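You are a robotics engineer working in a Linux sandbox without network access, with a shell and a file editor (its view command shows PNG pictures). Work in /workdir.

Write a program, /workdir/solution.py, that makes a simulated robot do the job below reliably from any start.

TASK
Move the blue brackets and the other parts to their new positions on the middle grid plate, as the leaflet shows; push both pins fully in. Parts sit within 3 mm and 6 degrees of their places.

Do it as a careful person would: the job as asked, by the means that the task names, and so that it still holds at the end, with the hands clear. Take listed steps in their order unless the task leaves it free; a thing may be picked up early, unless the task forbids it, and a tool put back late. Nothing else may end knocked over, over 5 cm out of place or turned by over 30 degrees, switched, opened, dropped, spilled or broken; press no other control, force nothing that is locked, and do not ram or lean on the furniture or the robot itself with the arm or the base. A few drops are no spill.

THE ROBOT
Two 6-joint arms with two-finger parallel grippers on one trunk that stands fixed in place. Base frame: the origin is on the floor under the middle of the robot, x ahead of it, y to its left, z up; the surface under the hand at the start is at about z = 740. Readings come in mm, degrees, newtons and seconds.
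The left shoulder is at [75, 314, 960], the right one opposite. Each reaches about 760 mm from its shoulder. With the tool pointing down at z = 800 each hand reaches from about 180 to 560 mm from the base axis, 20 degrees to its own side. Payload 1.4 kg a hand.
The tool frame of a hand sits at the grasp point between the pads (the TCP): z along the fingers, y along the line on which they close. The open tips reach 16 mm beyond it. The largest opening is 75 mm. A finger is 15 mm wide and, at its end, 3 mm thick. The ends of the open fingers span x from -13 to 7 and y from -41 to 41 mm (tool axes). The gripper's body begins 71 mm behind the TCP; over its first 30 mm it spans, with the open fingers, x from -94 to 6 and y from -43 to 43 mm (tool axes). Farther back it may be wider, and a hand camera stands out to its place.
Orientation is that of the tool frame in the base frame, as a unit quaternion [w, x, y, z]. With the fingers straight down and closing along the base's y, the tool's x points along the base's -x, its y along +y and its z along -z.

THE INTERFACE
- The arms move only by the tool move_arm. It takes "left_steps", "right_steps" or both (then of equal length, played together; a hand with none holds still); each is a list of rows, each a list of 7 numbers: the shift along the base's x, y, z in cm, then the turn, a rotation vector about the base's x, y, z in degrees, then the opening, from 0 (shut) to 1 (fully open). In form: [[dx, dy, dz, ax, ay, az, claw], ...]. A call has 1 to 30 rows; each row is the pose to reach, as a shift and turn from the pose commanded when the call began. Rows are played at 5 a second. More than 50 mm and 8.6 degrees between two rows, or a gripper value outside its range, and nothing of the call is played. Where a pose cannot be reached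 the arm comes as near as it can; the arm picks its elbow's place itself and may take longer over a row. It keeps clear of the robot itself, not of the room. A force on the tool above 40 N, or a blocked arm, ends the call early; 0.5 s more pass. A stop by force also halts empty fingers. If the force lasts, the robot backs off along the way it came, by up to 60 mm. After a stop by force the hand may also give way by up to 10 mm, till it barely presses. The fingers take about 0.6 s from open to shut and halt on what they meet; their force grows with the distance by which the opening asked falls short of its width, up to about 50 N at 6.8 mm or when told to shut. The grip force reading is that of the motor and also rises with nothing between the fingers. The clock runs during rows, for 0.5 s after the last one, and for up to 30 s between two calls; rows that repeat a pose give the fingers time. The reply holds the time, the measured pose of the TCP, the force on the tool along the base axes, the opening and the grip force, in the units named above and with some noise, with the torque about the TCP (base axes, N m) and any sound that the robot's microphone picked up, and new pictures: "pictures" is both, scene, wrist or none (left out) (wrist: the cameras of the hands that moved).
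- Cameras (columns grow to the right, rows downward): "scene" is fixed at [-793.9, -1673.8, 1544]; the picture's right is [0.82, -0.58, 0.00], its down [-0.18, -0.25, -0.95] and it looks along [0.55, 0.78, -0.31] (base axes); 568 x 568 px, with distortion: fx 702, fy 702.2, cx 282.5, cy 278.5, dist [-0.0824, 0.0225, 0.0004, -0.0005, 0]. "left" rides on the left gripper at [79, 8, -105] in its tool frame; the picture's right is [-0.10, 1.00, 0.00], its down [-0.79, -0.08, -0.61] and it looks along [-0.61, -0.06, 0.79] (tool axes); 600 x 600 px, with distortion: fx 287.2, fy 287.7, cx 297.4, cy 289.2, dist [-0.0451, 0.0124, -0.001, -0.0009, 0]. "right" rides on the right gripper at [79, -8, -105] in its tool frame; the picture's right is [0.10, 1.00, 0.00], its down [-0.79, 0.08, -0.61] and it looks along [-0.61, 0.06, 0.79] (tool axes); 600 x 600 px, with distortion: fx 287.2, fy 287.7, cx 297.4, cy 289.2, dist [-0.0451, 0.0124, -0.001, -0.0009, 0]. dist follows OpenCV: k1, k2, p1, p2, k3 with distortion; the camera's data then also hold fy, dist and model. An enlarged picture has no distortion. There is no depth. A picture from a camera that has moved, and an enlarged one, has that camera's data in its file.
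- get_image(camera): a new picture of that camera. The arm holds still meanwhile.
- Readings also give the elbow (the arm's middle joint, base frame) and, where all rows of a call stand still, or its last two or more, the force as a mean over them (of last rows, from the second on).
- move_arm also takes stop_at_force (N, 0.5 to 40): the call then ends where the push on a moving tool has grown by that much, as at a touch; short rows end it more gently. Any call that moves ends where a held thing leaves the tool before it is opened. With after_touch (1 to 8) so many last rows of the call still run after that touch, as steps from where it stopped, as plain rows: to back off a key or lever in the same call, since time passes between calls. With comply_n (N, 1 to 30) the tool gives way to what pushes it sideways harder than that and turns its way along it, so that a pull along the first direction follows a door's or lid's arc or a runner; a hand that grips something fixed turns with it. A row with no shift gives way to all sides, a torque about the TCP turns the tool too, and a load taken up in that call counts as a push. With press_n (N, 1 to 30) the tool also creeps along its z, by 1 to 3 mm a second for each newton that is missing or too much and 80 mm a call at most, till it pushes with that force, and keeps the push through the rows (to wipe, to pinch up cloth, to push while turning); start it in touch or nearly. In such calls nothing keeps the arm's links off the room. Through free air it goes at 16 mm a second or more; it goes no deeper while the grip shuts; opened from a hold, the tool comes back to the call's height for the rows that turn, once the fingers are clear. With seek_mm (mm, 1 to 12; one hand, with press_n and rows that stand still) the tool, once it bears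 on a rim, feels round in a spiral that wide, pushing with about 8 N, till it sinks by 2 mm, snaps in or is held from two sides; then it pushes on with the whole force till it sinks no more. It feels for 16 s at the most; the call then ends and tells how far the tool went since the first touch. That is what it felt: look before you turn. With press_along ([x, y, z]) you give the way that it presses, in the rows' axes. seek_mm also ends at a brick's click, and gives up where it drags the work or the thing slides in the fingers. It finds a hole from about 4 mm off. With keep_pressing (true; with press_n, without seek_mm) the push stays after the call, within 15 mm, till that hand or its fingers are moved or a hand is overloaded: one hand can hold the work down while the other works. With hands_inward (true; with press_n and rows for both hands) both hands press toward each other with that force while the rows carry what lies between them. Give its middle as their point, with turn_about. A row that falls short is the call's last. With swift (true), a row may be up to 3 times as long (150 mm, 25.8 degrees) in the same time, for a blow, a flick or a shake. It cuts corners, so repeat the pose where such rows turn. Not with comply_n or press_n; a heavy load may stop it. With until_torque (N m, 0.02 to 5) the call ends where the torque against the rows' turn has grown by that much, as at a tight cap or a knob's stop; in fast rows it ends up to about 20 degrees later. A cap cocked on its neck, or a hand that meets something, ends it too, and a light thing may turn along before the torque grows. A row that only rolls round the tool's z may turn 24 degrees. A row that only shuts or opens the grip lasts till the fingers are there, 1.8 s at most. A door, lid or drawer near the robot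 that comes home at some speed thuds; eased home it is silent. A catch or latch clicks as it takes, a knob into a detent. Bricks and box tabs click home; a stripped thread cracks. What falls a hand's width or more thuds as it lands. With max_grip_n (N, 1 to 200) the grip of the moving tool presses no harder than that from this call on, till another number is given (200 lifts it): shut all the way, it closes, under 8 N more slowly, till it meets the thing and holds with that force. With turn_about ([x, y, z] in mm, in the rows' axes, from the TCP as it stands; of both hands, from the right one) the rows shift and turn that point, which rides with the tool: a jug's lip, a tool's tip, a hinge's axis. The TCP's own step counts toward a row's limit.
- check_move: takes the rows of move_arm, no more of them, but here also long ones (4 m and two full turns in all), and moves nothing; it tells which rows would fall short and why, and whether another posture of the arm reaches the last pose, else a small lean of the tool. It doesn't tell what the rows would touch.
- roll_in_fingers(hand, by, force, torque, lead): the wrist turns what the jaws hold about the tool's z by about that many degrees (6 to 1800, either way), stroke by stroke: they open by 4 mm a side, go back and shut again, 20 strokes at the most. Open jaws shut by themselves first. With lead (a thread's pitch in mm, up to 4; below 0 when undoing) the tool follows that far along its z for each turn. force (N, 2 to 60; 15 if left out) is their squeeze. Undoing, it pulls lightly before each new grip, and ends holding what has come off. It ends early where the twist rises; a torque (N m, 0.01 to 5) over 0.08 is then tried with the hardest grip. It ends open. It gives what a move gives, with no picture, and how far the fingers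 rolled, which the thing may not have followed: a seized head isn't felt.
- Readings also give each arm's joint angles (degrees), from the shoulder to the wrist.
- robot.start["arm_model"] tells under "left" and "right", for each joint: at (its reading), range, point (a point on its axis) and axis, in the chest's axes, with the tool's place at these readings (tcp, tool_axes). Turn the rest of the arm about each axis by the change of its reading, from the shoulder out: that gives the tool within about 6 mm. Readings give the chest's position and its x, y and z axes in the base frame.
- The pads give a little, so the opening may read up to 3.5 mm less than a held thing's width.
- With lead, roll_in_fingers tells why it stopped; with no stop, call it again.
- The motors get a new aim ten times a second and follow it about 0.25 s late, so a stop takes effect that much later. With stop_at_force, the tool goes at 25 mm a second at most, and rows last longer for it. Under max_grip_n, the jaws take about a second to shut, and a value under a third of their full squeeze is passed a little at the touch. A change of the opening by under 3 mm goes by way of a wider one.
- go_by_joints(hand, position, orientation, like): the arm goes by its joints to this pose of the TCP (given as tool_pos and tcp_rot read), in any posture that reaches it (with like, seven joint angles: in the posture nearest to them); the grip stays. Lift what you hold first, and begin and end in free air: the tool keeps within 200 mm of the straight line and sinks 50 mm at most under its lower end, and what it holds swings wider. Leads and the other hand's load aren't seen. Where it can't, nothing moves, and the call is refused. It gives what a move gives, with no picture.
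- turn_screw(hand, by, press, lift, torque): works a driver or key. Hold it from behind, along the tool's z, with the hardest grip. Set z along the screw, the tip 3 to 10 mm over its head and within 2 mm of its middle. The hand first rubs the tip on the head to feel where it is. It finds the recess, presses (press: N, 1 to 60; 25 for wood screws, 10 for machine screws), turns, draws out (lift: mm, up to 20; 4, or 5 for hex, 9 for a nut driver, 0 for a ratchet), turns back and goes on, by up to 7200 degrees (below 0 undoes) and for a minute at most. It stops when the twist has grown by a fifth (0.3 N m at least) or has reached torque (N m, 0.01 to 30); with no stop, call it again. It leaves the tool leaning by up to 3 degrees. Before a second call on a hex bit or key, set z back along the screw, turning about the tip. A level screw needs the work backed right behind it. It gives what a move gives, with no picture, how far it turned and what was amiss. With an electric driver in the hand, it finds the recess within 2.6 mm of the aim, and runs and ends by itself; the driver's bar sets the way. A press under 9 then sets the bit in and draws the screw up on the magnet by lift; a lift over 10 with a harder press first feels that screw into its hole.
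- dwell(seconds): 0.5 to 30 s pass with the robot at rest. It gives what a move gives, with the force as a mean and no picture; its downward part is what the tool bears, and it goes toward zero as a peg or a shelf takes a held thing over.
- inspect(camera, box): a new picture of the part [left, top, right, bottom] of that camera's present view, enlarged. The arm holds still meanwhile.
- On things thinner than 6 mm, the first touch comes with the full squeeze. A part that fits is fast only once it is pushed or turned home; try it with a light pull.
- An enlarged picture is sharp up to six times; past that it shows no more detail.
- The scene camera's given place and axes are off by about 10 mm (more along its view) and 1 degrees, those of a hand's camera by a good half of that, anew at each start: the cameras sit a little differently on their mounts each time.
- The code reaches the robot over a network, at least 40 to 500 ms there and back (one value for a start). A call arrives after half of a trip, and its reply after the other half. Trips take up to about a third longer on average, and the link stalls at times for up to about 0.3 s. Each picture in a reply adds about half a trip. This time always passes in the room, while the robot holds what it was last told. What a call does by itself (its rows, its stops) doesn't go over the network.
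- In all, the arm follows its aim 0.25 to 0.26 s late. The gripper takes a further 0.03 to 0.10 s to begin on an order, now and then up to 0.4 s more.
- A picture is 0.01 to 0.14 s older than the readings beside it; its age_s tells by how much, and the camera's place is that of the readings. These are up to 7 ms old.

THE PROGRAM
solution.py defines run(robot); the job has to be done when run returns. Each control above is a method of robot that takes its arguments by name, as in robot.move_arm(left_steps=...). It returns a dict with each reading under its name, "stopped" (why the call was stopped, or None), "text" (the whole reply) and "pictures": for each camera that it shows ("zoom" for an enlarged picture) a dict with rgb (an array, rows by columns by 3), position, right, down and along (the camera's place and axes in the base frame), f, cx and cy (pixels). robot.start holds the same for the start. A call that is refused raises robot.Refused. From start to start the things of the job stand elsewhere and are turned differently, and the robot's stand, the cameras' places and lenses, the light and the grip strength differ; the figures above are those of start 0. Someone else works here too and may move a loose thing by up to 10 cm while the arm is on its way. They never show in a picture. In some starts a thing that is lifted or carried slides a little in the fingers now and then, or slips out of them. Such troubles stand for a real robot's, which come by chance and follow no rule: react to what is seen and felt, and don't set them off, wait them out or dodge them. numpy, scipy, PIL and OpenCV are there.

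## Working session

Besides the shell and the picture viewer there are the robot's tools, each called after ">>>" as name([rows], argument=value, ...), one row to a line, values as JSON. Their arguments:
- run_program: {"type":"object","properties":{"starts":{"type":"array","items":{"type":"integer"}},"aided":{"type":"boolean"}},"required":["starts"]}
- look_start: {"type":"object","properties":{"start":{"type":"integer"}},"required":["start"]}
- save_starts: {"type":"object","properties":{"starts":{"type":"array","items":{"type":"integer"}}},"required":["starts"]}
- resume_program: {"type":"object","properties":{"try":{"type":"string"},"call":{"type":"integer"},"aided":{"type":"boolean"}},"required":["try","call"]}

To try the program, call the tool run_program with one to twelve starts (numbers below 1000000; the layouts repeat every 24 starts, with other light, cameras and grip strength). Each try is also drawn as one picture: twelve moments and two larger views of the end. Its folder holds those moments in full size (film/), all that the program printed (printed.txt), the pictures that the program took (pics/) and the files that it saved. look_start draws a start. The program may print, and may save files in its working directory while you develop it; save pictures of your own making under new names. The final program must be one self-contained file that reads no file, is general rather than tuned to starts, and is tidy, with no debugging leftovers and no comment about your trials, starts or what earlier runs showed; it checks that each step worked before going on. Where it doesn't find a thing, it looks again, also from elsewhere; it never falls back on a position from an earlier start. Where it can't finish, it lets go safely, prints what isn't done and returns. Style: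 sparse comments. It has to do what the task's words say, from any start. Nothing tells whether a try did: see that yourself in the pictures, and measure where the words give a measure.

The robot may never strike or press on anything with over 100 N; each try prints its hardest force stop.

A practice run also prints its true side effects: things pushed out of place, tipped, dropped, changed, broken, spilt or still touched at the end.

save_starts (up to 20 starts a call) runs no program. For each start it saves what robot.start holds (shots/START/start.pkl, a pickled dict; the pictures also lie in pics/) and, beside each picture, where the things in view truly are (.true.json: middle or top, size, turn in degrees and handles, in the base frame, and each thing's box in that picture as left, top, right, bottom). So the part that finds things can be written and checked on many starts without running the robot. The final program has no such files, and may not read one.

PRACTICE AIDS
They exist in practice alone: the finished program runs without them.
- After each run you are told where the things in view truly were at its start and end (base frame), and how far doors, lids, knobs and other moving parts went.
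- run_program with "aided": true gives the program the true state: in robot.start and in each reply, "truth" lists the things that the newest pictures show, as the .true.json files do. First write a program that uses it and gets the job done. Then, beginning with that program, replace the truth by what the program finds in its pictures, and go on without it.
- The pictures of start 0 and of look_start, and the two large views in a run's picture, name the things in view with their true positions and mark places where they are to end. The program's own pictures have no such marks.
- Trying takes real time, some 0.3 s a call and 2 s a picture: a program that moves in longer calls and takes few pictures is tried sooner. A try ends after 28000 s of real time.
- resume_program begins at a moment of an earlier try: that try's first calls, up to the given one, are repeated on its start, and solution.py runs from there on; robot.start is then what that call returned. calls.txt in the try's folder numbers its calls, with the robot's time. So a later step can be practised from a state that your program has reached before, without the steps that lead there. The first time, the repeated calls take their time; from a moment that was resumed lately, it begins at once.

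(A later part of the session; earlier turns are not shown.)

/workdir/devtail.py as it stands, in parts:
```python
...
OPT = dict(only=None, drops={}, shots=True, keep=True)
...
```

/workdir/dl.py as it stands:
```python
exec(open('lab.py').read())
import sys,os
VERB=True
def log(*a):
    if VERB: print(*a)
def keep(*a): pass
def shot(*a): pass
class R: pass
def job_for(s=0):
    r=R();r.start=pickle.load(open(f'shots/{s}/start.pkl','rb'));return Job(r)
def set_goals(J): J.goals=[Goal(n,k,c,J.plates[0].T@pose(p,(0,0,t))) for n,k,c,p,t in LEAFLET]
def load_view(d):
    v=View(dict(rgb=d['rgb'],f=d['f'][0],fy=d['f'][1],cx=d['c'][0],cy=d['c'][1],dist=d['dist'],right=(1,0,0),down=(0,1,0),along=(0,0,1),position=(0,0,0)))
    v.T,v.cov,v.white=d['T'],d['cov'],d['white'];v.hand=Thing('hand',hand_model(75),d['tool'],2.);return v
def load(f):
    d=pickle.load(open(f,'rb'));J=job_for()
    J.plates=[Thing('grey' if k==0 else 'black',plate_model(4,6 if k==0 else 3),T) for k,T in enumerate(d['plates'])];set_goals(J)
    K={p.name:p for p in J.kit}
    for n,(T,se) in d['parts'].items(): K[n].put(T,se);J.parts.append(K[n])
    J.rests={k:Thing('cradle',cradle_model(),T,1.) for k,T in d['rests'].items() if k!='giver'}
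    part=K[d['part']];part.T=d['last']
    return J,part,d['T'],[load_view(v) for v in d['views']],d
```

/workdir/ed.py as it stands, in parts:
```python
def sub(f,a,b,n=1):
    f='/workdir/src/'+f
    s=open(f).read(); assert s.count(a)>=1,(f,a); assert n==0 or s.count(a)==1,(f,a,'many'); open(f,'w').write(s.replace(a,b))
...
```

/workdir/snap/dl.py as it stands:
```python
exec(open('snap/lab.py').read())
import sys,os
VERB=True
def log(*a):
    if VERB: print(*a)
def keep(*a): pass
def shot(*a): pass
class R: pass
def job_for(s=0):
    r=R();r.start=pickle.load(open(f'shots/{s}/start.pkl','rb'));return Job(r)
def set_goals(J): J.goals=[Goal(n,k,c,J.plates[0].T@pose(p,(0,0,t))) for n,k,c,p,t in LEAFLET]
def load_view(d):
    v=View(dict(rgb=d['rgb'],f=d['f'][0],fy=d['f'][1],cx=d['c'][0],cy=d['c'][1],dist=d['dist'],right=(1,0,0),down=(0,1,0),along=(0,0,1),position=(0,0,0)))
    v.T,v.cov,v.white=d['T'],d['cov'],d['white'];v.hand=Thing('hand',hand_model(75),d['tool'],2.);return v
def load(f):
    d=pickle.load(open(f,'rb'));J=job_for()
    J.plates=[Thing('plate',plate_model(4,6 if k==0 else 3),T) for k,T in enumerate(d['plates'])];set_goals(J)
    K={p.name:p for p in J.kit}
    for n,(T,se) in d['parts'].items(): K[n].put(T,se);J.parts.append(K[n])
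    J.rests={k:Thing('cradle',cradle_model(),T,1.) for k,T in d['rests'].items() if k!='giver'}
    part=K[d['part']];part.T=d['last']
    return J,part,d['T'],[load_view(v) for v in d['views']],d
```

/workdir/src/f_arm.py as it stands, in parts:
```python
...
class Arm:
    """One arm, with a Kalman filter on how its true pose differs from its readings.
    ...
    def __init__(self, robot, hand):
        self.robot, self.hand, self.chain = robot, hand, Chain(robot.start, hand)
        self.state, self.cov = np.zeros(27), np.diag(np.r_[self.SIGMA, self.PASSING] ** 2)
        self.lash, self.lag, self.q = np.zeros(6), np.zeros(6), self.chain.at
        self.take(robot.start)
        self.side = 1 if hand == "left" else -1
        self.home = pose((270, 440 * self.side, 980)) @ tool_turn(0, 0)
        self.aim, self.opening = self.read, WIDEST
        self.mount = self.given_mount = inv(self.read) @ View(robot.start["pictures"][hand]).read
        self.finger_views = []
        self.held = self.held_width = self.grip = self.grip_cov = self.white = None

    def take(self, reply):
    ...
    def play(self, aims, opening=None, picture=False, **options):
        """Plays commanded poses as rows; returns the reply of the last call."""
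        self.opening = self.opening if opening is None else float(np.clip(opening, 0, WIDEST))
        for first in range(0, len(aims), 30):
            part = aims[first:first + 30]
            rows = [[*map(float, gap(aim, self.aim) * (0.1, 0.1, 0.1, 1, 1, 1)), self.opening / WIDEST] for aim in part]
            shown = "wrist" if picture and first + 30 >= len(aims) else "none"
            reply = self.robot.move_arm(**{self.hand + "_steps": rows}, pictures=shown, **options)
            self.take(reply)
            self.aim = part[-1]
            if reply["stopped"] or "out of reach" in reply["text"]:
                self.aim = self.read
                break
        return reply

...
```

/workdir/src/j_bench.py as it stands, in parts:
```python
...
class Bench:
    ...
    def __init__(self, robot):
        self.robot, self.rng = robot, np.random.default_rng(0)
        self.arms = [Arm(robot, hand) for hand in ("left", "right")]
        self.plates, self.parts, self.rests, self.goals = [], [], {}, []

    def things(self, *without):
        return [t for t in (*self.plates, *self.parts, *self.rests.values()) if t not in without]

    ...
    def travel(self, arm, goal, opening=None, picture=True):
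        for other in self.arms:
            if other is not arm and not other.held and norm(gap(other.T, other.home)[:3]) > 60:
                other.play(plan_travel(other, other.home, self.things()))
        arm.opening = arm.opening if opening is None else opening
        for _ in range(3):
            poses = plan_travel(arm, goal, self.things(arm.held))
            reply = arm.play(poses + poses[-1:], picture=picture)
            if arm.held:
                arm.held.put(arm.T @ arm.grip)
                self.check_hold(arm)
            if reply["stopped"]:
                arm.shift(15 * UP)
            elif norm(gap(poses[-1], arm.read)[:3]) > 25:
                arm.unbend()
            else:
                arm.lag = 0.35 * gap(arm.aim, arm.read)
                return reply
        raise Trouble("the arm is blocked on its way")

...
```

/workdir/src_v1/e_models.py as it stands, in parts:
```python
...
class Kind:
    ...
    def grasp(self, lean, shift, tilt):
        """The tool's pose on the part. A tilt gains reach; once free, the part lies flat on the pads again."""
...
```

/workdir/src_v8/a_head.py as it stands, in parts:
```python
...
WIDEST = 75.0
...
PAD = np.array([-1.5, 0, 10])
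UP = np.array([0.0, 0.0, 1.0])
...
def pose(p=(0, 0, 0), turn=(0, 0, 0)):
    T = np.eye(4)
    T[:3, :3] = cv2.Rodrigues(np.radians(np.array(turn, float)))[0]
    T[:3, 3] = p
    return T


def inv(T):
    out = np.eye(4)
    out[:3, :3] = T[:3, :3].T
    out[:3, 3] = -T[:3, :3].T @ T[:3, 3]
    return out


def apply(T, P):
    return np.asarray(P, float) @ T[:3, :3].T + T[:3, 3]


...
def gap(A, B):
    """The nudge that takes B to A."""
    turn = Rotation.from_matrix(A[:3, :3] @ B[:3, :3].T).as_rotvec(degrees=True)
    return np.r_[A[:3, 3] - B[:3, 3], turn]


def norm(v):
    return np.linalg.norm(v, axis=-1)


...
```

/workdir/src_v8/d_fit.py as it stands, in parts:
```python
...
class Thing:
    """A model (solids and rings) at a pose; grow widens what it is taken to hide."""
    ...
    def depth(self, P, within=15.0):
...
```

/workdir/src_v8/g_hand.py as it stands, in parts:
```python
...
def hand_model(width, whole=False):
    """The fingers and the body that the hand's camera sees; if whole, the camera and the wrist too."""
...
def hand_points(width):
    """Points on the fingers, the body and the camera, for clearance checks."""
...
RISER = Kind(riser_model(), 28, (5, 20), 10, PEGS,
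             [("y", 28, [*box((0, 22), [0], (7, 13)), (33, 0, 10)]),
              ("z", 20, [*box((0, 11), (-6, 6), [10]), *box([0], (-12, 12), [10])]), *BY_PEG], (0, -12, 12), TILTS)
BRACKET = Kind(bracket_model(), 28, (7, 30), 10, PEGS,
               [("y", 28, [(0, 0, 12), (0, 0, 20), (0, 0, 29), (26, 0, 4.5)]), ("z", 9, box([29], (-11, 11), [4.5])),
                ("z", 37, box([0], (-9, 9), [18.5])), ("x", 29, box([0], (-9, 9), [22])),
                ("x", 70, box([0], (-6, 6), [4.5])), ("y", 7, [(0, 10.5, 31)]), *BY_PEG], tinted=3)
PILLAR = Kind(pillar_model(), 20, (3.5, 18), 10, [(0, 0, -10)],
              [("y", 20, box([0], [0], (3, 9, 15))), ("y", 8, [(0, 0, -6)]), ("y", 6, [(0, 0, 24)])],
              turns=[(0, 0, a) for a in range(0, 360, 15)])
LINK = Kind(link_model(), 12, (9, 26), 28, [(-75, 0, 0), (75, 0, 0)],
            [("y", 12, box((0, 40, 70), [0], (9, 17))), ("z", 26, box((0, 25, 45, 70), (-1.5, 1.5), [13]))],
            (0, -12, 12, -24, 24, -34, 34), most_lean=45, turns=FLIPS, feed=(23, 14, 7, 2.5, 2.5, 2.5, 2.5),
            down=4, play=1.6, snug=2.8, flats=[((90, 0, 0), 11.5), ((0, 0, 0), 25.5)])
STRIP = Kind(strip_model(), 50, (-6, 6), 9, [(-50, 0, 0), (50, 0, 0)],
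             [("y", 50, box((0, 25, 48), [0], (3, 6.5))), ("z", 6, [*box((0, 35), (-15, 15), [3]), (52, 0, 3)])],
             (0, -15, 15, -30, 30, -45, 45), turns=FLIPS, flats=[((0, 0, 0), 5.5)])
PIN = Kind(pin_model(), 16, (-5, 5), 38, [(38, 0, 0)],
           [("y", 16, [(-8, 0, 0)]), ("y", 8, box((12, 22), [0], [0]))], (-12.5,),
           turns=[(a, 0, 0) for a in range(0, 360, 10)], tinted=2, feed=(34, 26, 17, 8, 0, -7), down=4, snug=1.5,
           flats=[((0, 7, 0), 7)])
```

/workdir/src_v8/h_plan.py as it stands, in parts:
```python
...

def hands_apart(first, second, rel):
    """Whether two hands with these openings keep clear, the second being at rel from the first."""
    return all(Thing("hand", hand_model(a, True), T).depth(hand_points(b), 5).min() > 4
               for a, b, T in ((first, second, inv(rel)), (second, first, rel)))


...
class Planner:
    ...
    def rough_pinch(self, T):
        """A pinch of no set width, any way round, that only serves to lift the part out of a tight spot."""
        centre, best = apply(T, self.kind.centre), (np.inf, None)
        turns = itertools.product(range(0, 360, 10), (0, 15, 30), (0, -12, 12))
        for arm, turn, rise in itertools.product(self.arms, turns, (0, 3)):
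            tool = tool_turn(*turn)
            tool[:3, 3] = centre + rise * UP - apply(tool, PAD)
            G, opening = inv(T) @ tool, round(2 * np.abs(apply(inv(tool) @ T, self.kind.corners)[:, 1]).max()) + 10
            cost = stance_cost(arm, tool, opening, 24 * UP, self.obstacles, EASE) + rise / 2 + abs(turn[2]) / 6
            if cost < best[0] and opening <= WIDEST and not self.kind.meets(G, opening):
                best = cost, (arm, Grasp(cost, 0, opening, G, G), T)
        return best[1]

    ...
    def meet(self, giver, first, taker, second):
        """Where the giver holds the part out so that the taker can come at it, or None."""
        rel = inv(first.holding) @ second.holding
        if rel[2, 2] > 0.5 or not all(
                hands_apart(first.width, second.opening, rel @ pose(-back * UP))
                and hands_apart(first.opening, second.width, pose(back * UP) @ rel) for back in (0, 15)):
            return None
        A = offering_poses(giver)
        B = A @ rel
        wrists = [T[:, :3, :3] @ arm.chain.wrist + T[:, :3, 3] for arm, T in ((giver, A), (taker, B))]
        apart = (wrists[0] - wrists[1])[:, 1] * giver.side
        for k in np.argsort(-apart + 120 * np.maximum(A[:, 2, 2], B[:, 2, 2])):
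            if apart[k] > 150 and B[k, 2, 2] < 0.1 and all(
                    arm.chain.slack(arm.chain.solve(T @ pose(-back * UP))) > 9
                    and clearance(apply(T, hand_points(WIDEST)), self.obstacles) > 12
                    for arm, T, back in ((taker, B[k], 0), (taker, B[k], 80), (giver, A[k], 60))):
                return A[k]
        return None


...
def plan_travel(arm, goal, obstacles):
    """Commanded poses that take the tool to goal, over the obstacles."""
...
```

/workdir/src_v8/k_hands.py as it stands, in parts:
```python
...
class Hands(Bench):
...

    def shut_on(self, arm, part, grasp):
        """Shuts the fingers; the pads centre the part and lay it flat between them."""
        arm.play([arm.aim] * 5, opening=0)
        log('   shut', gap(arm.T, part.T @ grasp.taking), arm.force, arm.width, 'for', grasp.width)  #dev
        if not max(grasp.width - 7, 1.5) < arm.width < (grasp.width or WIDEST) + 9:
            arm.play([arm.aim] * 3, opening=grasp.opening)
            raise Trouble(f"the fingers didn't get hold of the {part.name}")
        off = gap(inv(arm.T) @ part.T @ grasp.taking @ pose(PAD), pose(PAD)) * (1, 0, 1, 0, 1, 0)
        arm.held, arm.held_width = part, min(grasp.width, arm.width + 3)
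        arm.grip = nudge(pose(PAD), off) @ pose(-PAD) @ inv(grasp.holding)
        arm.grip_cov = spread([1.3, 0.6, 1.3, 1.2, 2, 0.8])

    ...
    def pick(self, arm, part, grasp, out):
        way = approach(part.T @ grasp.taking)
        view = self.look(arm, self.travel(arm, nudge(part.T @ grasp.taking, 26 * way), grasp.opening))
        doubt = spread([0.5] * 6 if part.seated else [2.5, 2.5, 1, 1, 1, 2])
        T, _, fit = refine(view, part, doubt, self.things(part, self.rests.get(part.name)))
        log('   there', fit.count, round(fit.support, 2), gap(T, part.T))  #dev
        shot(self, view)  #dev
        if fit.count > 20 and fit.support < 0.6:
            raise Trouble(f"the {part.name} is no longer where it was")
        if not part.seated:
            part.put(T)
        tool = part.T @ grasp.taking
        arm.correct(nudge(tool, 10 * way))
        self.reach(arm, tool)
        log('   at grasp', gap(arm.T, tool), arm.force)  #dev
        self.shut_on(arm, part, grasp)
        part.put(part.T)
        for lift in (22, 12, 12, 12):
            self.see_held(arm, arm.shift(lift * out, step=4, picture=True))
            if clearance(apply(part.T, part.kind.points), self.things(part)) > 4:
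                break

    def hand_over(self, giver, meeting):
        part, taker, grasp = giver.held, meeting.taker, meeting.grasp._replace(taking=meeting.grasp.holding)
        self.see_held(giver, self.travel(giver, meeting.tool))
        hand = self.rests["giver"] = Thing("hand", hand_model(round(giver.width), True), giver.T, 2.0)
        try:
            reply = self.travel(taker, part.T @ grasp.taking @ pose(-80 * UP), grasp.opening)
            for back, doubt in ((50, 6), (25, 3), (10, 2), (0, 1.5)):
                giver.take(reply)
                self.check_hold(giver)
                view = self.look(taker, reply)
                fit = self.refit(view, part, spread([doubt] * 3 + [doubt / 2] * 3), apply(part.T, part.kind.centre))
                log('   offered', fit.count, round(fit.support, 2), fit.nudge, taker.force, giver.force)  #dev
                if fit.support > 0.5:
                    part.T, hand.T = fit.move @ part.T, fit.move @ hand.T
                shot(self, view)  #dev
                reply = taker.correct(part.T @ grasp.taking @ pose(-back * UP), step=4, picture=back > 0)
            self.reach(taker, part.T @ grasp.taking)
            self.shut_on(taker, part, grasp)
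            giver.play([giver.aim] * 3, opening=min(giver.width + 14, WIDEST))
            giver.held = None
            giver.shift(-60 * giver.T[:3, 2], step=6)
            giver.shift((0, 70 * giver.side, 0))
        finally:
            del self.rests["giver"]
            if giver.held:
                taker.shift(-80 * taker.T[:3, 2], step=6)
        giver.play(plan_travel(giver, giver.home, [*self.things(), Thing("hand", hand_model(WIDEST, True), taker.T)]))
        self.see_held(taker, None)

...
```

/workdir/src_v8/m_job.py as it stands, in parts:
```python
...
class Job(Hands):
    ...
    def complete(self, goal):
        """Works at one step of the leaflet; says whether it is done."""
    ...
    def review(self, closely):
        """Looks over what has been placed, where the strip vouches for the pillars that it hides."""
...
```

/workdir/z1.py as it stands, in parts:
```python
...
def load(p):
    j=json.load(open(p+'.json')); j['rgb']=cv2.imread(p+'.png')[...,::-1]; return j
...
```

```bash
cd /workdir && sed -n 588,612p runs/030_start33/log.txt | sed 's/  */ /g' | cut -c1-200; python3 - <<'E'
import pickle,numpy as np
np.set_printoptions(precision=1,suppress=True,linewidth=170)
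c=pickle.load(open('/workdir/runs/030_start33/calls.pkl','rb'))
for i in list(range(319,331))+list(range(338,343)):
    n,kw,r,p=c[i]
    h='left' if 'left_steps' in kw else 'right'
    rows=kw.get(h+'_steps')
    print(i+1,n,h,len(rows) if rows else '',np.array(rows[-1]) if rows else '', 'L',r.get('left_tool_pos'),'R',r.get('right_tool_pos'),r.get(h+'_contact_force'),np.array(r.get(h+'_joint angles',[]))[[0,1,3,4,5,6]] if rows else '',str(r.get('stopped'))[:30])
E
```

```text
 held first pillar 45 0.93 [-0.2 -0.4 0.3 0.3 0.3 0.2] w 18.2 F [ 2.4 -1.2 -1.4] [shot 103]
 look right 415 0.94 1 [ 0.1 0.1 -0.8 -0.2 -0. 0.1]
 offered 47 1.0 [-0.4 -0.6 -0.4 2.3 -0.3 -1.2] [-0.2 -0.3 -0.2] [ 1.5 -1. -1.1] [shot 104]
 look right 368 0.94 1 [ 0.1 -0. -0.2 -0.1 -0.1 0.1]
 offered 49 1.0 [-0.1 0.1 -0.2 -0.6 -0.1 -0.3] [-0.1 0.2 0.7] [ 0.8 -0.2 -0.1] [shot 105]
 look right 297 0.96 1 [-0.5 0.2 -0.5 -0.1 0. 0.1]
 offered 57 1.0 [-0.3 -0.2 0.5 0.1 0.2 0.2] [-2.4 -0.7 1.8] [ 1.5 -1.1 0.1] [shot 106]
 look right 270 0.96 1 [ 0.5 -0.3 -0.1 -0.1 0. -0.1]
 offered 63 0.98 [ 0.2 -0. 0. -0.1 0.1 0.1] [-1.2 -0.1 0.9] [ 1.1 -1.2 -1. ] [shot 107]
 shut [-0.4 0.1 0.4 0.3 -0.1 -0. ] [-0.8 -1.6 0.6] 25.5 for 20
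 !! call 322 None | heard: thud
 !! call 324 stopped in row 5 (left hand): the force on the tool passed its limit at 42 N (the readings are from after the stop) (hand on the other arm); the comma | 
 !! call 325 stopped in row 8 (left hand): the force on the tool passed its limit at 50 N (the readings are from after the stop) (hand on the other arm); the comma | 
 look right 516 0.11 12 [ 2. 1.5 3.1 0.6 -0.8 0.2]
 held first pillar 69 0.64 [-10.3 1.1 5.2 -11.6 -21.9 0.6] w 25.5 F [-0.8 -1.6 0.6] [shot 108]
 laying down
 !! call 327 stopped in row 8 (left hand): the force on the tool passed its limit at 49 N (the readings are from after the stop) (hand on the other arm); the comma | 
 !! call 328 stopped in row 9 (right hand): the force on the tool passed its limit at 44 N (the readings are from after the stop) (hand on the other arm); the comm | 
TROUBLE the first pillar slipped out of the fingers 328
sightings first pillar []
 look left 553 0.95 1 [-0.1 0.8 -1.3 0.3 0.1 0.1]
 look left 425 0.96 1 [ 0.1 0.9 -0.6 0.4 -0. 0. ]
 [kept 37 views]
sightings first pillar [(0.01, array([379.4, -37.4, 759. ])), (0.03, array([375.3, -40.5, 757.9]))]
 look left 472 0.94 1 [ 0.4 1.5 -1.6 0.4 -0. -0. ]
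320 move_arm right 4 [-0.1  0.7 -0.7 -0.2  0.   0.1  0.5] L [394.5, 0.9, 877.8] R [389.5, -10.0, 884.1] [-0.4, -0.5, 1.7] [ 22.6  28.6 111.1  22.4  49.  107.7] None
321 move_arm right 5 [0. 0. 0. 0. 0. 0. 0.] L [393.9, 0.9, 877.8] R [389.7, -9.9, 883.6] [-0.8, -1.6, 0.6] [ 22.7  28.6 111.2  22.3  49.2 107.7] None
322 move_arm left 3 [0.  0.  0.  0.  0.  0.  0.4] L [393.8, 0.8, 877.6] R [389.7, -9.9, 883.6] [0.5, -0.4, -0.5] [ 29.6  20.9 119.7  -4.7  47.1 -34. ] None
323 move_arm left 11 [-0.9  5.1  3.1 -0.   0.  -0.   0.4] L [390.7, 36.4, 915.7] R [386.1, 13.5, 915.9] [5.8, -21.2, -8.9] [ 24.   12.6 121.9   2.5  41.2 -40. ] None
324 move_arm left 10 [-0.   7.   0.  -0.   0.  -0.   0.4] L [392.6, 45.7, 930.6] R [387.8, 27.3, 935.5] [1.1, -5.8, -1.2] [ 20.9  11.1 122.8   2.2  34.9 -45.3] stopped in row 5 (left hand): 
325 move_arm left 25 [-10.   40.5   4.8  49.7  54.   76.4   0.4] L [402.5, 66.1, 949.0] R [397.4, 46.7, 955.7] [1.1, -5.0, -0.4] [ 16.2  11.3 118.3   9.9  29.9 -44.2] stopped in row 8 (left hand): 
326 get_image right   L None R None None  None
327 move_arm left 25 [-11.   38.4   3.   53.9  52.1  70.9   0.4] L [406.1, 83.4, 962.1] R [402.1, 63.2, 970.2] [0.5, -4.9, -0.2] [ 12.7  11.5 115.   16.6  26.6 -43.3] stopped in row 8 (left hand): 
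328 move_arm right 18 [ -6.9 -17.9  -8.4 -51.8 -24.   36.1   0. ] L [391.8, 67.6, 965.9] R [389.6, 41.1, 973.7] [-0.2, 0.4, 0.9] [ 26.9  24.4 105.   13.1  40.7  91.6] stopped in row 9 (right hand):
329 move_arm right 24 [-15.4 -47.3   0.5 -58.3 -24.3  44.1   0. ] L [393.0, 68.2, 965.4] R [235.0, -435.3, 969.8] [1.3, -0.6, 0.3] [-30.6  -7.3 113.4  69.5  91.5 -31.4] None
330 move_arm left 26 [-1.8 -5.1 -2.7 48.3 40.2 70.6  1. ] L [375.9, 17.8, 938.6] R [234.8, -435.2, 969.7] [-0.1, 0.3, -0.1] [40.4 31.6 72.6 64.3 95.2 35.4] None
331 move_arm left 24 [  1.7   6.   -0.9 -13.9  -7.2 -99.9   1. ] L [392.9, 79.6, 927.9] R [234.7, -435.2, 969.7] [1.4, -0.9, 0.4] [ 28.6  28.8  79.6  69.1  64.2 -75.1] None
339 move_arm left 30 [  -2.4    1.7   -7.   -40.7  -34.4 -144.1    0.5] L [360.6, -13.3, 816.3] R [234.3, -435.1, 970.0] [3.0, 0.3, -0.8] [ 36.5  52.1  70.2  62.5  51.5 -62.1] None
340 move_arm left 14 [  1.   -2.1  -3.1 -17.  -11.2 -23.6   0.5] L [369.8, -33.5, 785.9] R [234.3, -435.1, 970.0] [0.4, 0.4, 0.1] [ 36.8  56.3  69.9  60.9  46.9 -94.2] None
341 move_arm left 4 [ 0.5  0.7 -1.8 -1.1 -1.6  1.6  0.5] L [373.9, -27.6, 765.8] R [234.3, -435.2, 970.0] [2.4, -0.5, -1.3] [ 35.9  56.   75.4  53.3  46.8 -93.4] None
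342 move_arm left 4 [ 0.2  0.1 -1.  -0.1 -0.5  0.8  0.5] L [377.8, -27.5, 758.6] R [234.3, -435.2, 970.0] [1.0, -0.2, 0.6] [ 35.5  56.4  76.4  50.7  46.9 -93. ] None
343 move_arm left 12 [-0.   0.   6.   0.   0.  -0.   0.5] L [377.4, -26.7, 814.6] R [234.3, -435.2, 970.0] [0.3, -0.2, -1.5] [ 35.5  50.5  73.8  59.4  46.9 -93. ] None
```

```bash
cd /workdir && python3 - <<'E'
import pickle,numpy as np,glob,collections
np.set_printoptions(precision=1,suppress=True,linewidth=170)
texts=collections.Counter();import re
n=0
for f in sorted(glob.glob('runs/0[123]*/calls.pkl')):
    try:c=pickle.load(open(f,'rb'))
    except Exception: continue
    for i,(name,kw,r,p) in enumerate(c):
        if name not in('move_arm','go_by_joints'): continue
        st=r.get('stopped');oor='out of reach' in r['text']
        if (st and st!='test drop') or oor:
            line=st if st else [l for l in r['text'].split('\n') if 'out of reach' in l][0]
            texts[re.sub(r'[-\d.]+','#',line)[:330]]+=1
            h='left' if 'left_steps' in kw else 'right';o='right' if h=='left' else 'left'
            prev=[x[2] for x in c[:i] if o+'_tool_pos' in x[2]]
            nxt=[x for x in c[i+1:] if x[0]=='move_arm']
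            if prev and nxt and h+'_steps' in nxt[0][1] and n<14 and 'other arm' not in line:
                n+=1;print(f[5:17],i+1,line[17:60],'idle moved',np.array(r[o+'_tool_pos'])-prev[-1][o+'_tool_pos'],np.array(nxt[0][2][o+'_tool_pos'])-prev[-1][o+'_tool_pos'])
for t,k in texts.most_common(12): print(k,t)
E
grep -h -A1 "offered" runs/0[123]*/log.txt | grep shut | awk '{print $(NF-2), $NF}' | sort | tr '\n' ';'
```

```text
011_start0/c 27 (right hand): the force on the tool passed  idle moved [ 0.2  0.  -0.1] [ 0.3  0.  -0.1]
011_start0/c 28 (right hand): the force on the tool passed  idle moved [0.1 0.  0. ] [0.1 0.  0. ]
011_start0/c 29 (right hand): the force on the tool changed idle moved [0. 0. 0.] [0. 0. 0.]
011_start0/c 30 (right hand): the force on the tool passed  idle moved [0. 0. 0.] [0. 0. 0.]
011_start0/c 31 (right hand): the force on the tool passed  idle moved [0. 0. 0.] [0. 0. 0.]
011_start0/c 32 (right hand): the force on the tool passed  idle moved [0. 0. 0.] [0. 0. 0.]
011_start0/c 33 (right hand): the force on the tool passed  idle moved [0. 0. 0.] [0. 0. 0.]
011_start0/c 35 (right hand): the force on the tool passed  idle moved [0. 0. 0.] [0. 0. 0.]
011_start0/c 36 (right hand): the force on the tool passed  idle moved [0. 0. 0.] [0. 0. 0.]
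011_start0/c 37 (right hand): the force on the tool passed  idle moved [0. 0. 0.] [0. 0. 0.]
011_start0/c 40 (right hand): the force on the tool passed  idle moved [0. 0. 0.] [0. 0. 0.]
011_start0/c 105 reach, approached as far as the arm can: ro idle moved [0. 0. 0.] [-0.1  0.   0. ]
011_start0/c 106 reach, approached as far as the arm can: ro idle moved [-0.1  0.   0. ] [-0.1  0.   0. ]
011_start0/c 107 reach, approached as far as the arm can: ro idle moved [0. 0. 0.] [0. 0. 0.]
87 stopped in row # (right hand): the force on the tool passed its limit at # N (the readings are from after the stop); the commanded pose is now the measured one
52 right hand out of reach, approached as far as the arm can: row # (row #: joint #, # at its end (# is at the shoulder); short by # mm and # degrees)
24 right hand out of reach, approached as far as the arm can: row # (row #: the arm would meet the robot's body; short by # mm and # degrees)
22 left hand out of reach, approached as far as the arm can: row # (row #: joint # at its end (# is at the shoulder); short by # mm and # degrees)
17 stopped in row # (left hand): the held thing left the tool; the commanded pose is now the measured one
14 stopped in row # (right hand): the held thing left the tool; the commanded pose is now the measured one
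10 left hand out of reach, approached as far as the arm can: row # (row #: the arm would meet the other arm; short by # mm and # degrees)
5 left hand out of reach, approached as far as the arm can: row # (row #: the arm can't take that pose from this posture; short by # mm and # degrees)
4 stopped in row # (left hand): the force on the tool passed its limit at # N (the readings are from after the stop); the commanded pose is now the measured one
3 stopped in row # (left hand): the force on the tool passed its limit at # N (the readings are from after the stop) (hand on the other arm); the commanded pose is now the measured one
1 stopped in row # (right hand): the force on the tool changed by as much as was asked; the commanded pose now lies on the row's line, as far along as the tool got
1 stopped in row # (right hand): the force on the tool passed its limit at # N (the readings are from after the stop) (hand on the other arm); the commanded pose is now the measured one
11.5 12;11.6 12;11.7 12;11.7 12;11.8 12;11.8 12;11.8 12;11.8 12;11.9 12;12.0 12;12.0 12;12.0 12;14.1 16;14.3 16;14.3 16;14.3 16;14.3 16;14.4 16;14.4 16;14.5 16;14.5 16;14.6 16;14.6 16;14.6 16;14.6 16;14.6 16;14.7 16;14.8 16;14.8 16;14.9 16;15.9 16;18.3 20;18.4 20;18.6 20;18.6 20;18.6 20;18.8 20;18.9 20;25.5 20;26.5 20;27.3 28;27.4 28;27.4 28;27.5 28;27.6 28;27.6 28;27.6 28;27.6 28;27.7 28;27.7 28;27.7 28;27.7 28;27.7 28;27.7 28;27.7 28;27.8 28;27.8 28;27.8 28;27.8 28;27.9 28;27.9 28;27.9 28;27.9 28;28.0 28;28.1 28;48.7 50;49.0 50;49.0 50;49.1 50;49.1 50;49.2 50;49.2 50;49.2 50;49.3 50;49.4 50;49.4 50;49.5 50;49.6 50;
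```

```bash
cd /workdir && cat > c3.py <<'E'
exec(open('lab.py').read())
out={'own':[], 'idle':[], 'oor own':[], 'oor idle':[]};shown=0
for f in sorted(glob.glob('runs/0[123]*/calls.pkl')):
    if int(f[5:8])<16: continue
    try:c=pickle.load(open(f,'rb'))
    except Exception: continue
    if any(x[2].get('stopped')=='test drop' for x in c) and 0: continue
    aim={};seq={'left':[],'right':[]};ev=[]
    for i,(name,kw,r,p) in enumerate(c):
        if name not in('move_arm','go_by_joints'): continue
        if name=='go_by_joints' or r.get('stopped')=='test drop':
            aim={};ev.append((i,None,None,None));continue
        h='left' if 'left_steps' in kw else 'right';o='right' if h=='left' else 'left'
        if h in aim: aim[h]=aim[h]+np.array(kw[h+'_steps'][-1][:3])*10
        else: aim[h]=np.array(r[h+'_tool_pos'])
        aim.setdefault(o,np.array(r[o+'_tool_pos']))
        oor='out of reach' in r['text']
        if r.get('stopped') or oor:
            if oor and not shown: shown=1;print(r['text'][:700])
            ev.append((i,h,o,oor));aim[h]=np.array(r[h+'_tool_pos'])
            seq[o].append((i,aim[o]-r[o+'_tool_pos'],'mark'))
        else: seq[h].append((i,aim[h]-r[h+'_tool_pos'],''))
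    for k,(i,h,o,oor) in enumerate(ev):
        if h is None: continue
        a=ev[k-1][0] if k else 0;b=ev[k+1][0] if k+1<len(ev) else 1e9
        for key,arm in(('own',h),('idle',o)):
            pre=[l for j,l,m in seq[arm] if a<j<i and not m][-25:];post=[l for j,l,m in seq[arm] if i<j<b and not m][:25]
            if len(pre)>=8 and len(post)>=8:
                L=[l for j,l,m in seq[o] if j==i][0]-np.mean(pre,0)*0
                out[('oor ' if oor else '')+key].append((L,np.mean(post,0)-np.mean(pre,0),np.mean(pre,0),np.mean(post,0)))
for k,v in out.items():
    print(k,len(v))
    for x in v[:9]: print('   L',x[0],'change',x[1],'pre',x[2],'post',x[3])
E
python3 c3.py
```

```text
t: 412.1
left_tool_pos: [237.2, 514.3, 960.1]
left_tcp_rot: [-0.009, 0.002, 1.0, 0.015]
left_contact_force: [0.0, -0.6, -1.2]
left_ft_torque: [-0.02, 0.03, 0.0]
left_gripper_width: 75.0
left_finger_force: 0.1
left_joint angles: [-43.1, 7.6, 0.0, 101.2, 70.7, 91.9, -43.3]
left_elbow: [100.3, 339.4, 1224.7]
right_tool_pos: [411.2, -75.7, 785.6]
right_tcp_rot: [0.04, 0.905, -0.31, -0.289]
right_contact_force: [2.2, 1.6, 10.0]
right_ft_torque: [0.37, -0.21, 0.01]
right_gripper_width: 69.4
right_finger_force: 54.8
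right_joint angles: [29.3, 66.4, 0.0, 49.8, 90.9, 68.8, -118.1]
right_elbow: [288.0, -171.1, 1067.0]
right hand out of reach, approached as far as the arm can: row 1 (row 1: joint 4, 6 
own 26
   L [ 0.2 -0.1 -0.2] change [ 1.87 -0.71 -0.1 ] pre [ 0.37 -0.99 -2.49] post [ 2.24 -1.7  -2.59]
   L [ 0.3  0.  -0.5] change [-0.74 -1.69  3.25] pre [-0.06  1.18 -3.8 ] post [-0.79 -0.52 -0.55]
   L [ 0.3  0.  -0.5] change [-0.1   0.37  0.26] pre [-0.79 -0.52 -0.55] post [-0.89 -0.14 -0.29]
   L [-2.8  -1.42  1.16] change [-0.62 -0.09 -6.81] pre [0.97 0.08 0.39] post [ 0.36 -0.   -6.42]
   L [-0.82 -1.47 -1.22] change [ 0.25  1.19 -6.52] pre [-0.02 -0.11  0.02] post [ 0.24  1.07 -6.5 ]
   L [-1.59  0.9  -0.05] change [-1.16 -1.15 -0.7 ] pre [ 0.85  0.77 -0.06] post [-0.3  -0.38 -0.77]
   L [-0.15  0.44  0.12] change [1.34 0.31 1.26] pre [0.26 0.22 0.21] post [1.6  0.52 1.47]
   L [-0.15  1.41  1.17] change [0.39 0.23 1.25] pre [ 0.11 -0.28 -0.27] post [ 0.5  -0.05  0.98]
   L [-0.31  0.5   0.32] change [-0.73  0.07 -2.25] pre [ 0.71 -0.19 -0.28] post [-0.02 -0.13 -2.53]
idle 14
   L [-2.8  -1.42  1.16] change [-0.73 -0.44 -0.23] pre [-1.31 -1.62  1.45] post [-2.04 -2.06  1.21]
   L [-0.82 -1.47 -1.22] change [-0.75 -0.56  1.17] pre [-0.18 -1.47 -2.41] post [-0.93 -2.04 -1.25]
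   L [-1.59  0.9  -0.05] change [-1.52 -0.25 -0.45] pre [ 0.48  1.01 -0.18] post [-1.04  0.76 -0.63]
   L [-0.15  0.44  0.12] change [-1.11 -0.44  0.58] pre [ 1.23  0.15 -0.85] post [ 0.11 -0.28 -0.27]
   L [-0.31  0.5   0.32] change [0.39 0.79 1.18] pre [ 0.08  0.1  -0.41] post [0.47 0.89 0.77]
   L [-0.54 -2.47 -0.54] change [-0.5  -2.24 -1.24] pre [ 0.46 -0.58  1.1 ] post [-0.04 -2.82 -0.14]
   L [-1.6   0.37 -0.27] change [-0.85  0.24 -1.58] pre [0.82 0.67 0.47] post [-0.03  0.91 -1.11]
   L [ 0.37 -1.8  -0.01] change [-0.   -1.63  0.02] pre [ 0.64 -0.28 -0.42] post [ 0.64 -1.91 -0.39]
   L [-2.04 -0.37 -2.23] change [-0.18 -0.29  0.02] pre [-1.78 -0.94 -1.86] post [-1.96 -1.23 -1.84]
oor own 0
oor idle 0
```

```bash
cd /workdir && python3 - <<'E'
from ed import *
sub('f_arm.py','''            if reply["stopped"] or "out of reach" in reply["text"]:
                self.aim = self.read
''','''            if reply["stopped"]:
                # A stop sets the other arm's commanded pose to its measured one too.
                self.other.take(reply)
                self.other.aim = self.other.read
            if reply["stopped"] or "out of reach" in reply["text"]:
                self.aim = self.read
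''')
sub('f_arm.py','self.held = self.held_width = self.grip = self.grip_cov = self.white = None','self.other = self.held = self.held_width = self.grip = self.grip_cov = self.white = None')
sub('j_bench.py','''        self.arms = [Arm(robot, hand) for hand in ("left", "right")]
''','''        self.arms = left, right = Arm(robot, "left"), Arm(robot, "right")
        left.other, right.other = right, left
''')
sub('j_bench.py','''        for other in self.arms:
            if other is not arm and not other.held and norm(gap(other.T, other.home)[:3]) > 60:
                other.play(plan_travel(other, other.home, self.things()))
''','''        other = arm.other
        if not other.held and norm(gap(other.T, other.home)[:3]) > 60:
            other.play(plan_travel(other, other.home, self.things()))
''')
E
cat runs/030_start42/printed.txt; ./lg.sh 030_start42 "   look\|   held\|   off\|guess\|^cal\|^seated\|views\]\|^plate\|at grasp\|pushed\|kept\|flat\|there\|shut\|offered" 170 | tail -42
```

```text
Looking again, since the second bracket slipped out of the fingers.
Looking again, since the link slipped out of the fingers.
Looking again, since the first pin slipped out of the fingers.
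Looking again, since the first bracket slipped out of the fingers.
Looking again, since the second pillar slipped out of the fingers.
Looking again, since the second pillar slipped out of the fingers.
Leaving out one view, since the right hand can't reach there.
Leaving out one view, since the left hand can't reach there.
Stopped: the second pillar is nowhere to be seen.
Not done: second pillar, strip.
first bracket -> third bracket left c0.9 w28 at[ 0. 0. 15.6] from [630.6 338.8 760. ] z[ 0.6 -0. -0.8] tilt0 to [472.9 -85.1 760. ] call 281
 !! call 289 TEST DROP at [610.0, 292.3, 873.5] w 0.2
TROUBLE the first bracket slipped out of the fingers 289
sightings first bracket []
sightings first bracket [(0.16, array([711.7, 283.3, 764.2])), (0.25, array([712.6, 282.8, 765.1])), (0.8, array([807.5, 160.5, 783.9]))]
first bracket -> third bracket left c3.8 w9 at[ 31.6 -12.5 4.5] from [709.3 282.8 766.5] z[ 0.7 -0.1 -0.7] tilt19 to MEET right w28 at [ 0. 0. 14.] call 297
 now c3.8 w9 at[ 31.6 -12.5 4.5] from [706. 282.7 789.8] z[ 0.7 -0.1 -0.7] tilt17 to MEET right w28 at [ 0. 0. 14.]
 confirm first bracket 365 1.0 [-0.2 0.1 0.2 -0. -0.2 0.1]
first pillar -> first pillar right c0.6 w20 at[ 0. 0. 11.9] from [ 480.5 -266. 760. ] z[ 0.5 -0. -0.9] tilt0 to [456.3 115.7 760. ] call 325
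 confirm first pillar 154 0.96 [ 0.3 0.5 -0.2 0. -0. -0. ]
second pillar -> second pillar right c0.1 w20 at[ 0. 0. 11.] from [ 530.4 -268.1 760. ] z[ 0.3 -0. -1. ] tilt0 to [452.1 15.8 760. ] call 340
 !! call 347 TEST DROP at [453.7, 2.1, 843.6] w 0.0
TROUBLE the second pillar slipped out of the fingers 347
sightings second pillar []
sightings second pillar [(0.01, array([491.1, -53.5, 759.4])), (0.14, array([477. , -26.2, 758.8])), (0.67, array([438. , 152.4, 764.7]))]
second pillar -> second pillar right c11.8 w20 at[ 1.8 1.5 16.8] from [475.2 -33.8 770.1] z[ 0.1 0.7 -0.8] tilt-3 to [452.1 15.8 760. ] call 356
 !! call 361 stopped in row 7 (right hand): the held thing left the tool; the commanded pose is now the measured one | 
TROUBLE the second pillar slipped out of the fingers 361
 !! call 362 None | heard: thud
sightings second pillar []
 !! call 363 None | heard: thud
sightings second pillar [(0.59, array([439.4, 135.8, 766.5]))]
sightings second pillar [(0.61, array([400.7, 390.4, 772.8])), (0.86, array([400.5, 448. , 770.7])), (0.93, array([439.6, 473.7, 767.2])), (1.22, array([ 443.6, -559.1, 7
sightings second pillar [(1.16, array([441.2, 144.7, 759.5]))]
sightings second pillar [(1.41, array([438.7, 139.6, 764.6]))]
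sightings second pillar [(1.0, array([430.2, 440.5, 772.2]))]
Traceback (most recent call last):
 File "solution.py", line 1916, in run
 stage()
 ~~~~~^^
 File "solution.py", line 1900, in work
 finished = all(self.complete(goal) for goal in self.goals)
 File "solution.py", line 1900, in <genexpr>
 finished = all(self.complete(goal) for goal in self.goals)
 ~~~~~~~~~~~~~^^^^^^
 File "solution.py", line 1863, in complete
 self.find(lost)
 ~~~~~~~~~^^^^^^
 File "solution.py", line 1533, in find
 raise Stuck(f"the {part.name} is nowhere to be seen")
<run_path>.Stuck: the second pillar is nowhere to be seen
```

```bash
cd /workdir && cat > c4.py <<'E'
exec(open('dl.py').read())
J=job_for();L,Rr=J.arms
rng=np.random.default_rng(0)
for name,kind in(('pin',PIN),('pillar',PILLAR),('riser',RISER),('bracket',BRACKET),('link',LINK),('strip',STRIP)):
    G=[g for g in kind.all_grasps if g.cost<5 and np.allclose(g.taking,g.holding)]
    S=[g._replace(holding=t@g.holding) for g in kind.all_grasps if g.cost<3 and np.allclose(g.taking,g.holding) for t in kind.turns[::len(kind.turns)//12 or 1]]
    S=[S[k] for k in rng.permutation(len(S))[:150]]
    a=b=fa=fb=0
    for k in rng.permutation(len(G))[:14]:
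        first=G[k];na=nb=0
        for second in S:
            rel=inv(first.holding)@second.holding
            if rel[2,2]>.5 or not all(hands_apart(first.width,second.opening,rel@pose(-back*UP)) and hands_apart(first.opening,second.width,pose(back*UP)@rel) for back in(0,15)): continue
            na+=1;nb+=hands_apart(first.width,second.width,rel)
        a+=na;b+=nb;fa+=na>0;fb+=nb>0
    print(name,a,b,fa,fb)
E
time python3 c4.py; grep -l "26.5 for 20" runs/*/log.txt; grep -h -B12 "25.5 for 20\|26.5 for 20" runs/0[123]*/log.txt | grep "now\|held" | sed 's/  */ /g' | cut -c1-170
```

```text
pin 343 338 11 11
pillar 19 2 7 1
riser 228 224 14 13
bracket 176 164 13 13
link 705 701 14 14
strip 765 762 14 14
runs/026_start86/log.txt
 held second pillar 35 0.94 [-0.7 -0.4 0.2 -2.2 -3.4 -1.1] w 18.9 F [ 0.5 1.3 -1.7] [shot 130]
 now c12.0 w20 at[-1.8 1.5 1.2] from [494.8 -38.5 787.3] z[ 0.7 0.4 -0.6] tilt-20 to MEET left w20 at [ 0. 0. 10.]
 held second pillar 49 0.98 [-0.8 0.2 1. -0. -0.6 -0. ] w 18.9 F [ 2.3 0. -2. ] [shot 131]
 held first pillar 45 0.96 [-1.3 0.2 0.6 -0.1 -3.5 -0. ] w 18.2 F [ 0.1 0.3 -2.4] [shot 102]
 now c12.0 w20 at[-1.8 -1.5 1.2] from [502.8 32.1 786.1] z[ 0.8 -0.2 -0.6] tilt26 to MEET right w20 at [ 0. 0. 11.9]
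 held first pillar 45 0.93 [-0.2 -0.4 0.3 0.3 0.3 0.2] w 18.2 F [ 2.4 -1.2 -1.4] [shot 103]
real	0m27.226s
user	0m27.020s
sys	0m0.172s
```

```bash
cd /workdir && python3 - <<'E'
import glob,re
for f in sorted(glob.glob('runs/0[123]*/log.txt')):
    now=None
    for l in open(f):
        if l.startswith('   now'): now=l
        if l.startswith('   shut') and now:
            if 'for 20' in l: print(f[5:17],re.sub(' +',' ',now.strip())[:34],'->',now.split('MEET')[1].strip(),l.split()[-3])
            now=None
E
cat >> c4.py <<'E'
E
python3 - <<'E'
exec(open('/workdir/dl.py').read())
kind=PILLAR
def dist(a,b,rel): return min(Thing("hand", hand_model(a, True), T).depth(hand_points(b), 15).min() for a,b,T in((a,b,inv(rel)),(b,a,rel)))
S=[g._replace(holding=t@g.holding) for g in kind.all_grasps if g.cost<3 and np.allclose(g.taking,g.holding) for t in kind.turns[::2]]
print(len(S))
G={g.holding.round(2).tobytes():g for g in kind.all_grasps if g.cost<13}
import collections
for g in list(G.values())[::5]:
    ds=[]
    for second in S:
        rel=inv(g.holding)@second.holding
        if rel[2,2]>.5 or not all(hands_apart(g.width,second.opening,rel@pose(-back*UP)) and hands_apart(g.opening,second.width,pose(back*UP)@rel) for back in(0,15)): continue
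        ds.append(dist(g.width,second.width,rel))
    if ds: print(g.width,apply(g.holding,PAD).round(0),g.holding[:3,2].round(1),len(ds),np.percentile(ds,[0,50,100]).round(1))
E
```

```text
017_start15/ now c4.4 w20 at[11. -6. 10.] from  -> left w28 at [-12.   0.  11.] 19.9
018_start19/ now c3.2 w20 at[-2.1 0. 0.9] from  -> left w20 at [ 0.   0.  11.9] 18.4
019_start25/ now c3.1 w20 at[-2.6 -0. 1.5] from -> left w20 at [-0.   0.  10.6] 18.3
026_start75/ now c5.0 w20 at[-1.4 -0.8 0.5] fro -> left w20 at [ 0.   0.  11.7] 18.6
026_start83/ now c3.1 w20 at[-2.6 -0. 1.5] from -> left w20 at [-0.   0.  10.6] 18.6
026_start86/ now c12.0 w20 at[-1.8 1.5 1.2] fro -> left w20 at [ 0.  0. 10.] 26.5
028_start72/ now c3.1 w20 at[-2.6 -0. 1.5] from -> left w20 at [-0.   0.  10.6] 18.9
030_start27/ now c5.1 w20 at[-2.5 -0.8 1.6] fro -> left w20 at [-0.   0.  10.6] 18.8
030_start27/ now c2.5 w20 at[ 0. -0. 3.] from [ -> left w20 at [-0.   0.  10.6] 18.6
030_start33/ now c12.0 w20 at[-1.8 -1.5 1.2] fr -> right w20 at [ 0.   0.  11.9] 25.5
3312
20 [ 0.  0. 11.] [ 0.2  0.  -1. ] 44 [1.  2.3 2.5]
20 [ 0.  0. 10.] [-0.1  0.  -1. ] 12 [1.7 2.  2.3]
20 [ 0.  0. 12.] [ 0.6  0.  -0.8] 104 [1.  1.9 5.2]
20 [ 0.  0. 12.] [-0.5  0.  -0.9] 4 [1.9 1.9 1.9]
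20 [0. 0. 9.] [ 0.3  0.  -1. ] 8 [1.2 1.5 1.9]
20 [0. 0. 9.] [ 0.5  0.  -0.9] 80 [-0.   1.2  3.3]
20 [0. 0. 9.] [0.9 0.  0.5] 20 [1.1 2.1 2.6]
20 [0. 0. 9.] [-0.9  0.   0.5] 20 [1.1 2.1 2.6]
20 [0. 0. 9.] [0. 0. 1.] 30 [0.  1.2 2. ]
20 [-1.  0.  6.] [0.3 0.  1. ] 139 [-1.4  1.9  4. ]
20 [1. 0. 6.] [-0.3  0.  -1. ] 36 [-0.2  1.2  2. ]
20 [-1.  0.  6.] [0.3 0.  1. ] 34 [-1.4  1.8  2.7]
20 [ 1.  0. 12.] [-0.3  0.  -1. ] 24 [0.4 2.  2.7]
20 [-1.  0. 12.] [0.3 0.  1. ] 58 [-0.8  1.   2. ]
20 [-1.  0.  6.] [0.5 0.  0.9] 5 [-1.4 -1.2 -1.1]
20 [2. 0. 6.] [-0.5  0.   0.9] 5 [-1.4 -1.2 -1.1]
20 [-2.  0.  7.] [0.7 0.  0.7] 58 [-1.2  2.1  4. ]
20 [-2.  0. 11.] [ 0.7  0.  -0.7] 40 [1.  2.5 4. ]
20 [ 2.  0. 12.] [-0.5  0.   0.9] 36 [-0.3  1.   1.9]
20 [-3.  0. 10.] [ 0.9  0.  -0.5] 12 [2.1 2.3 2.8]
20 [ 0.  0. 15.] [0.7 0.  0.7] 6 [1. 1. 1.]
20 [0. 0. 3.] [0.5 0.  0.9] 44 [-1.5  2.   4.6]
20 [0. 0. 3.] [-0.3  0.   1. ] 210 [-1.4  1.8  5.3]
20 [ 0.  0. 15.] [ 0.3  0.  -1. ] 132 [0.5 2.  5.3]
20 [ 0.  0. 15.] [-1.   0.  -0.3] 28 [3.5 3.5 5.5]
20 [0. 0. 3.] [0.5 0.  0.9] 255 [-1.3  1.6  5.8]
20 [0. 0. 3.] [-0.5  0.   0.9] 255 [-1.3  1.6  5.8]
20 [ 0.  0. 15.] [-0.5  0.  -0.9] 172 [-0.2  2.1  5.8]
20 [0. 0. 3.] [-1.  0. -0.] 4 [4.4 4.4 4.4]
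20 [-2.  0. 17.] [ 0.7  0.  -0.7] 8 [3.9 4.2 4.6]
20 [-1.  0.  0.] [0.5 0.  0.9] 77 [-1.1  2.   5.7]
20 [2. 0. 0.] [-0.5  0.   0.9] 77 [-1.1  2.   5.7]
20 [ 3.  0. 17.] [-0.9  0.  -0.5] 104 [-0.1  3.1  5.7]
20 [-2.  0.  1.] [0.7 0.  0.7] 242 [-1.2  2.6  6.1]
20 [2. 0. 0.] [-0.5  0.   0.9] 330 [-1.2  2.1  5.9]
20 [ 1.  0. 18.] [-0.3  0.  -1. ] 270 [-0.6  2.8  5.7]
20 [-1.  0. 18.] [ 0.3  0.  -1. ] 138 [0.4 2.8 5.7]
20 [-0.  0. 18.] [ 0.  0. -1.] 204 [-0.6  3.1  5.9]
8 [ 0.  0. -9.] [0. 0. 1.] 950 [ 3.3  6.5 12. ]
6 [ 1.  0. 27.] [-0.3  0.  -1. ] 716 [ 2.1  6.5 12.3]
```

```bash
cd /workdir && python3 - <<'E'
from ed import *
sub('h_plan.py','''def hands_apart(first, second, rel):''','''def hands_apart(first, second, rel, margin=4.0):''')
sub('h_plan.py','''.depth(hand_points(b), 5).min() > 4
''','''.depth(hand_points(b), 5).min() > margin
''')
sub('h_plan.py','''        if rel[2, 2] > 0.5 or not all(
''','''        if rel[2, 2] > 0.5 or not hands_apart(first.width, second.width, rel, 1.8) or not all(
''')
sub('k_hands.py','def shut_on(self, arm, part, grasp):','def shut_on(self, arm, part, grasp, leeway):')
sub('k_hands.py','(grasp.width or WIDEST) + 9:','(grasp.width or WIDEST) + leeway:')
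sub('k_hands.py','''        self.shut_on(arm, part, grasp)
''','''        self.shut_on(arm, part, grasp, 9)
''')
sub('k_hands.py','self.shut_on(taker, part, grasp)','self.shut_on(taker, part, grasp, 2.5)')
sub('h_plan.py','''        centre, best = apply(T, self.kind.centre), (np.inf, None)
        turns''','''        centre, best, rng = apply(T, self.kind.centre), (np.inf, None), np.random.default_rng(len(self.failed))
        turns''')
sub('h_plan.py','''            if cost < best[0] and opening <= WIDEST and not''','''            cost += 2 * len(self.failed) * rng.random()
            if cost < best[0] and opening <= WIDEST and not''')
sub('m_job.py','''            finished = all(self.complete(goal) for goal in self.goals)
            if OPT['only']: return  #dev
            self.review(closely=not finished)
''','''            try:
                finished = all(self.complete(goal) for goal in self.goals)
            except Stuck:
                self.review(closely=True)
                raise
            if OPT['only']: return  #dev
            self.review(closely=not finished)
''')
sub('h_plan.py','''        """A pinch of no set width, any way round, that only serves to lift the part out of a tight spot."""''','''        """A pinch of no set width that only serves to lift the part out of a tight spot; failures vary it."""''')
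E
python3 build.py opt0.py && awk 'length>120 && !/#dev/' src/*.py
```

```text
2015 lines
```

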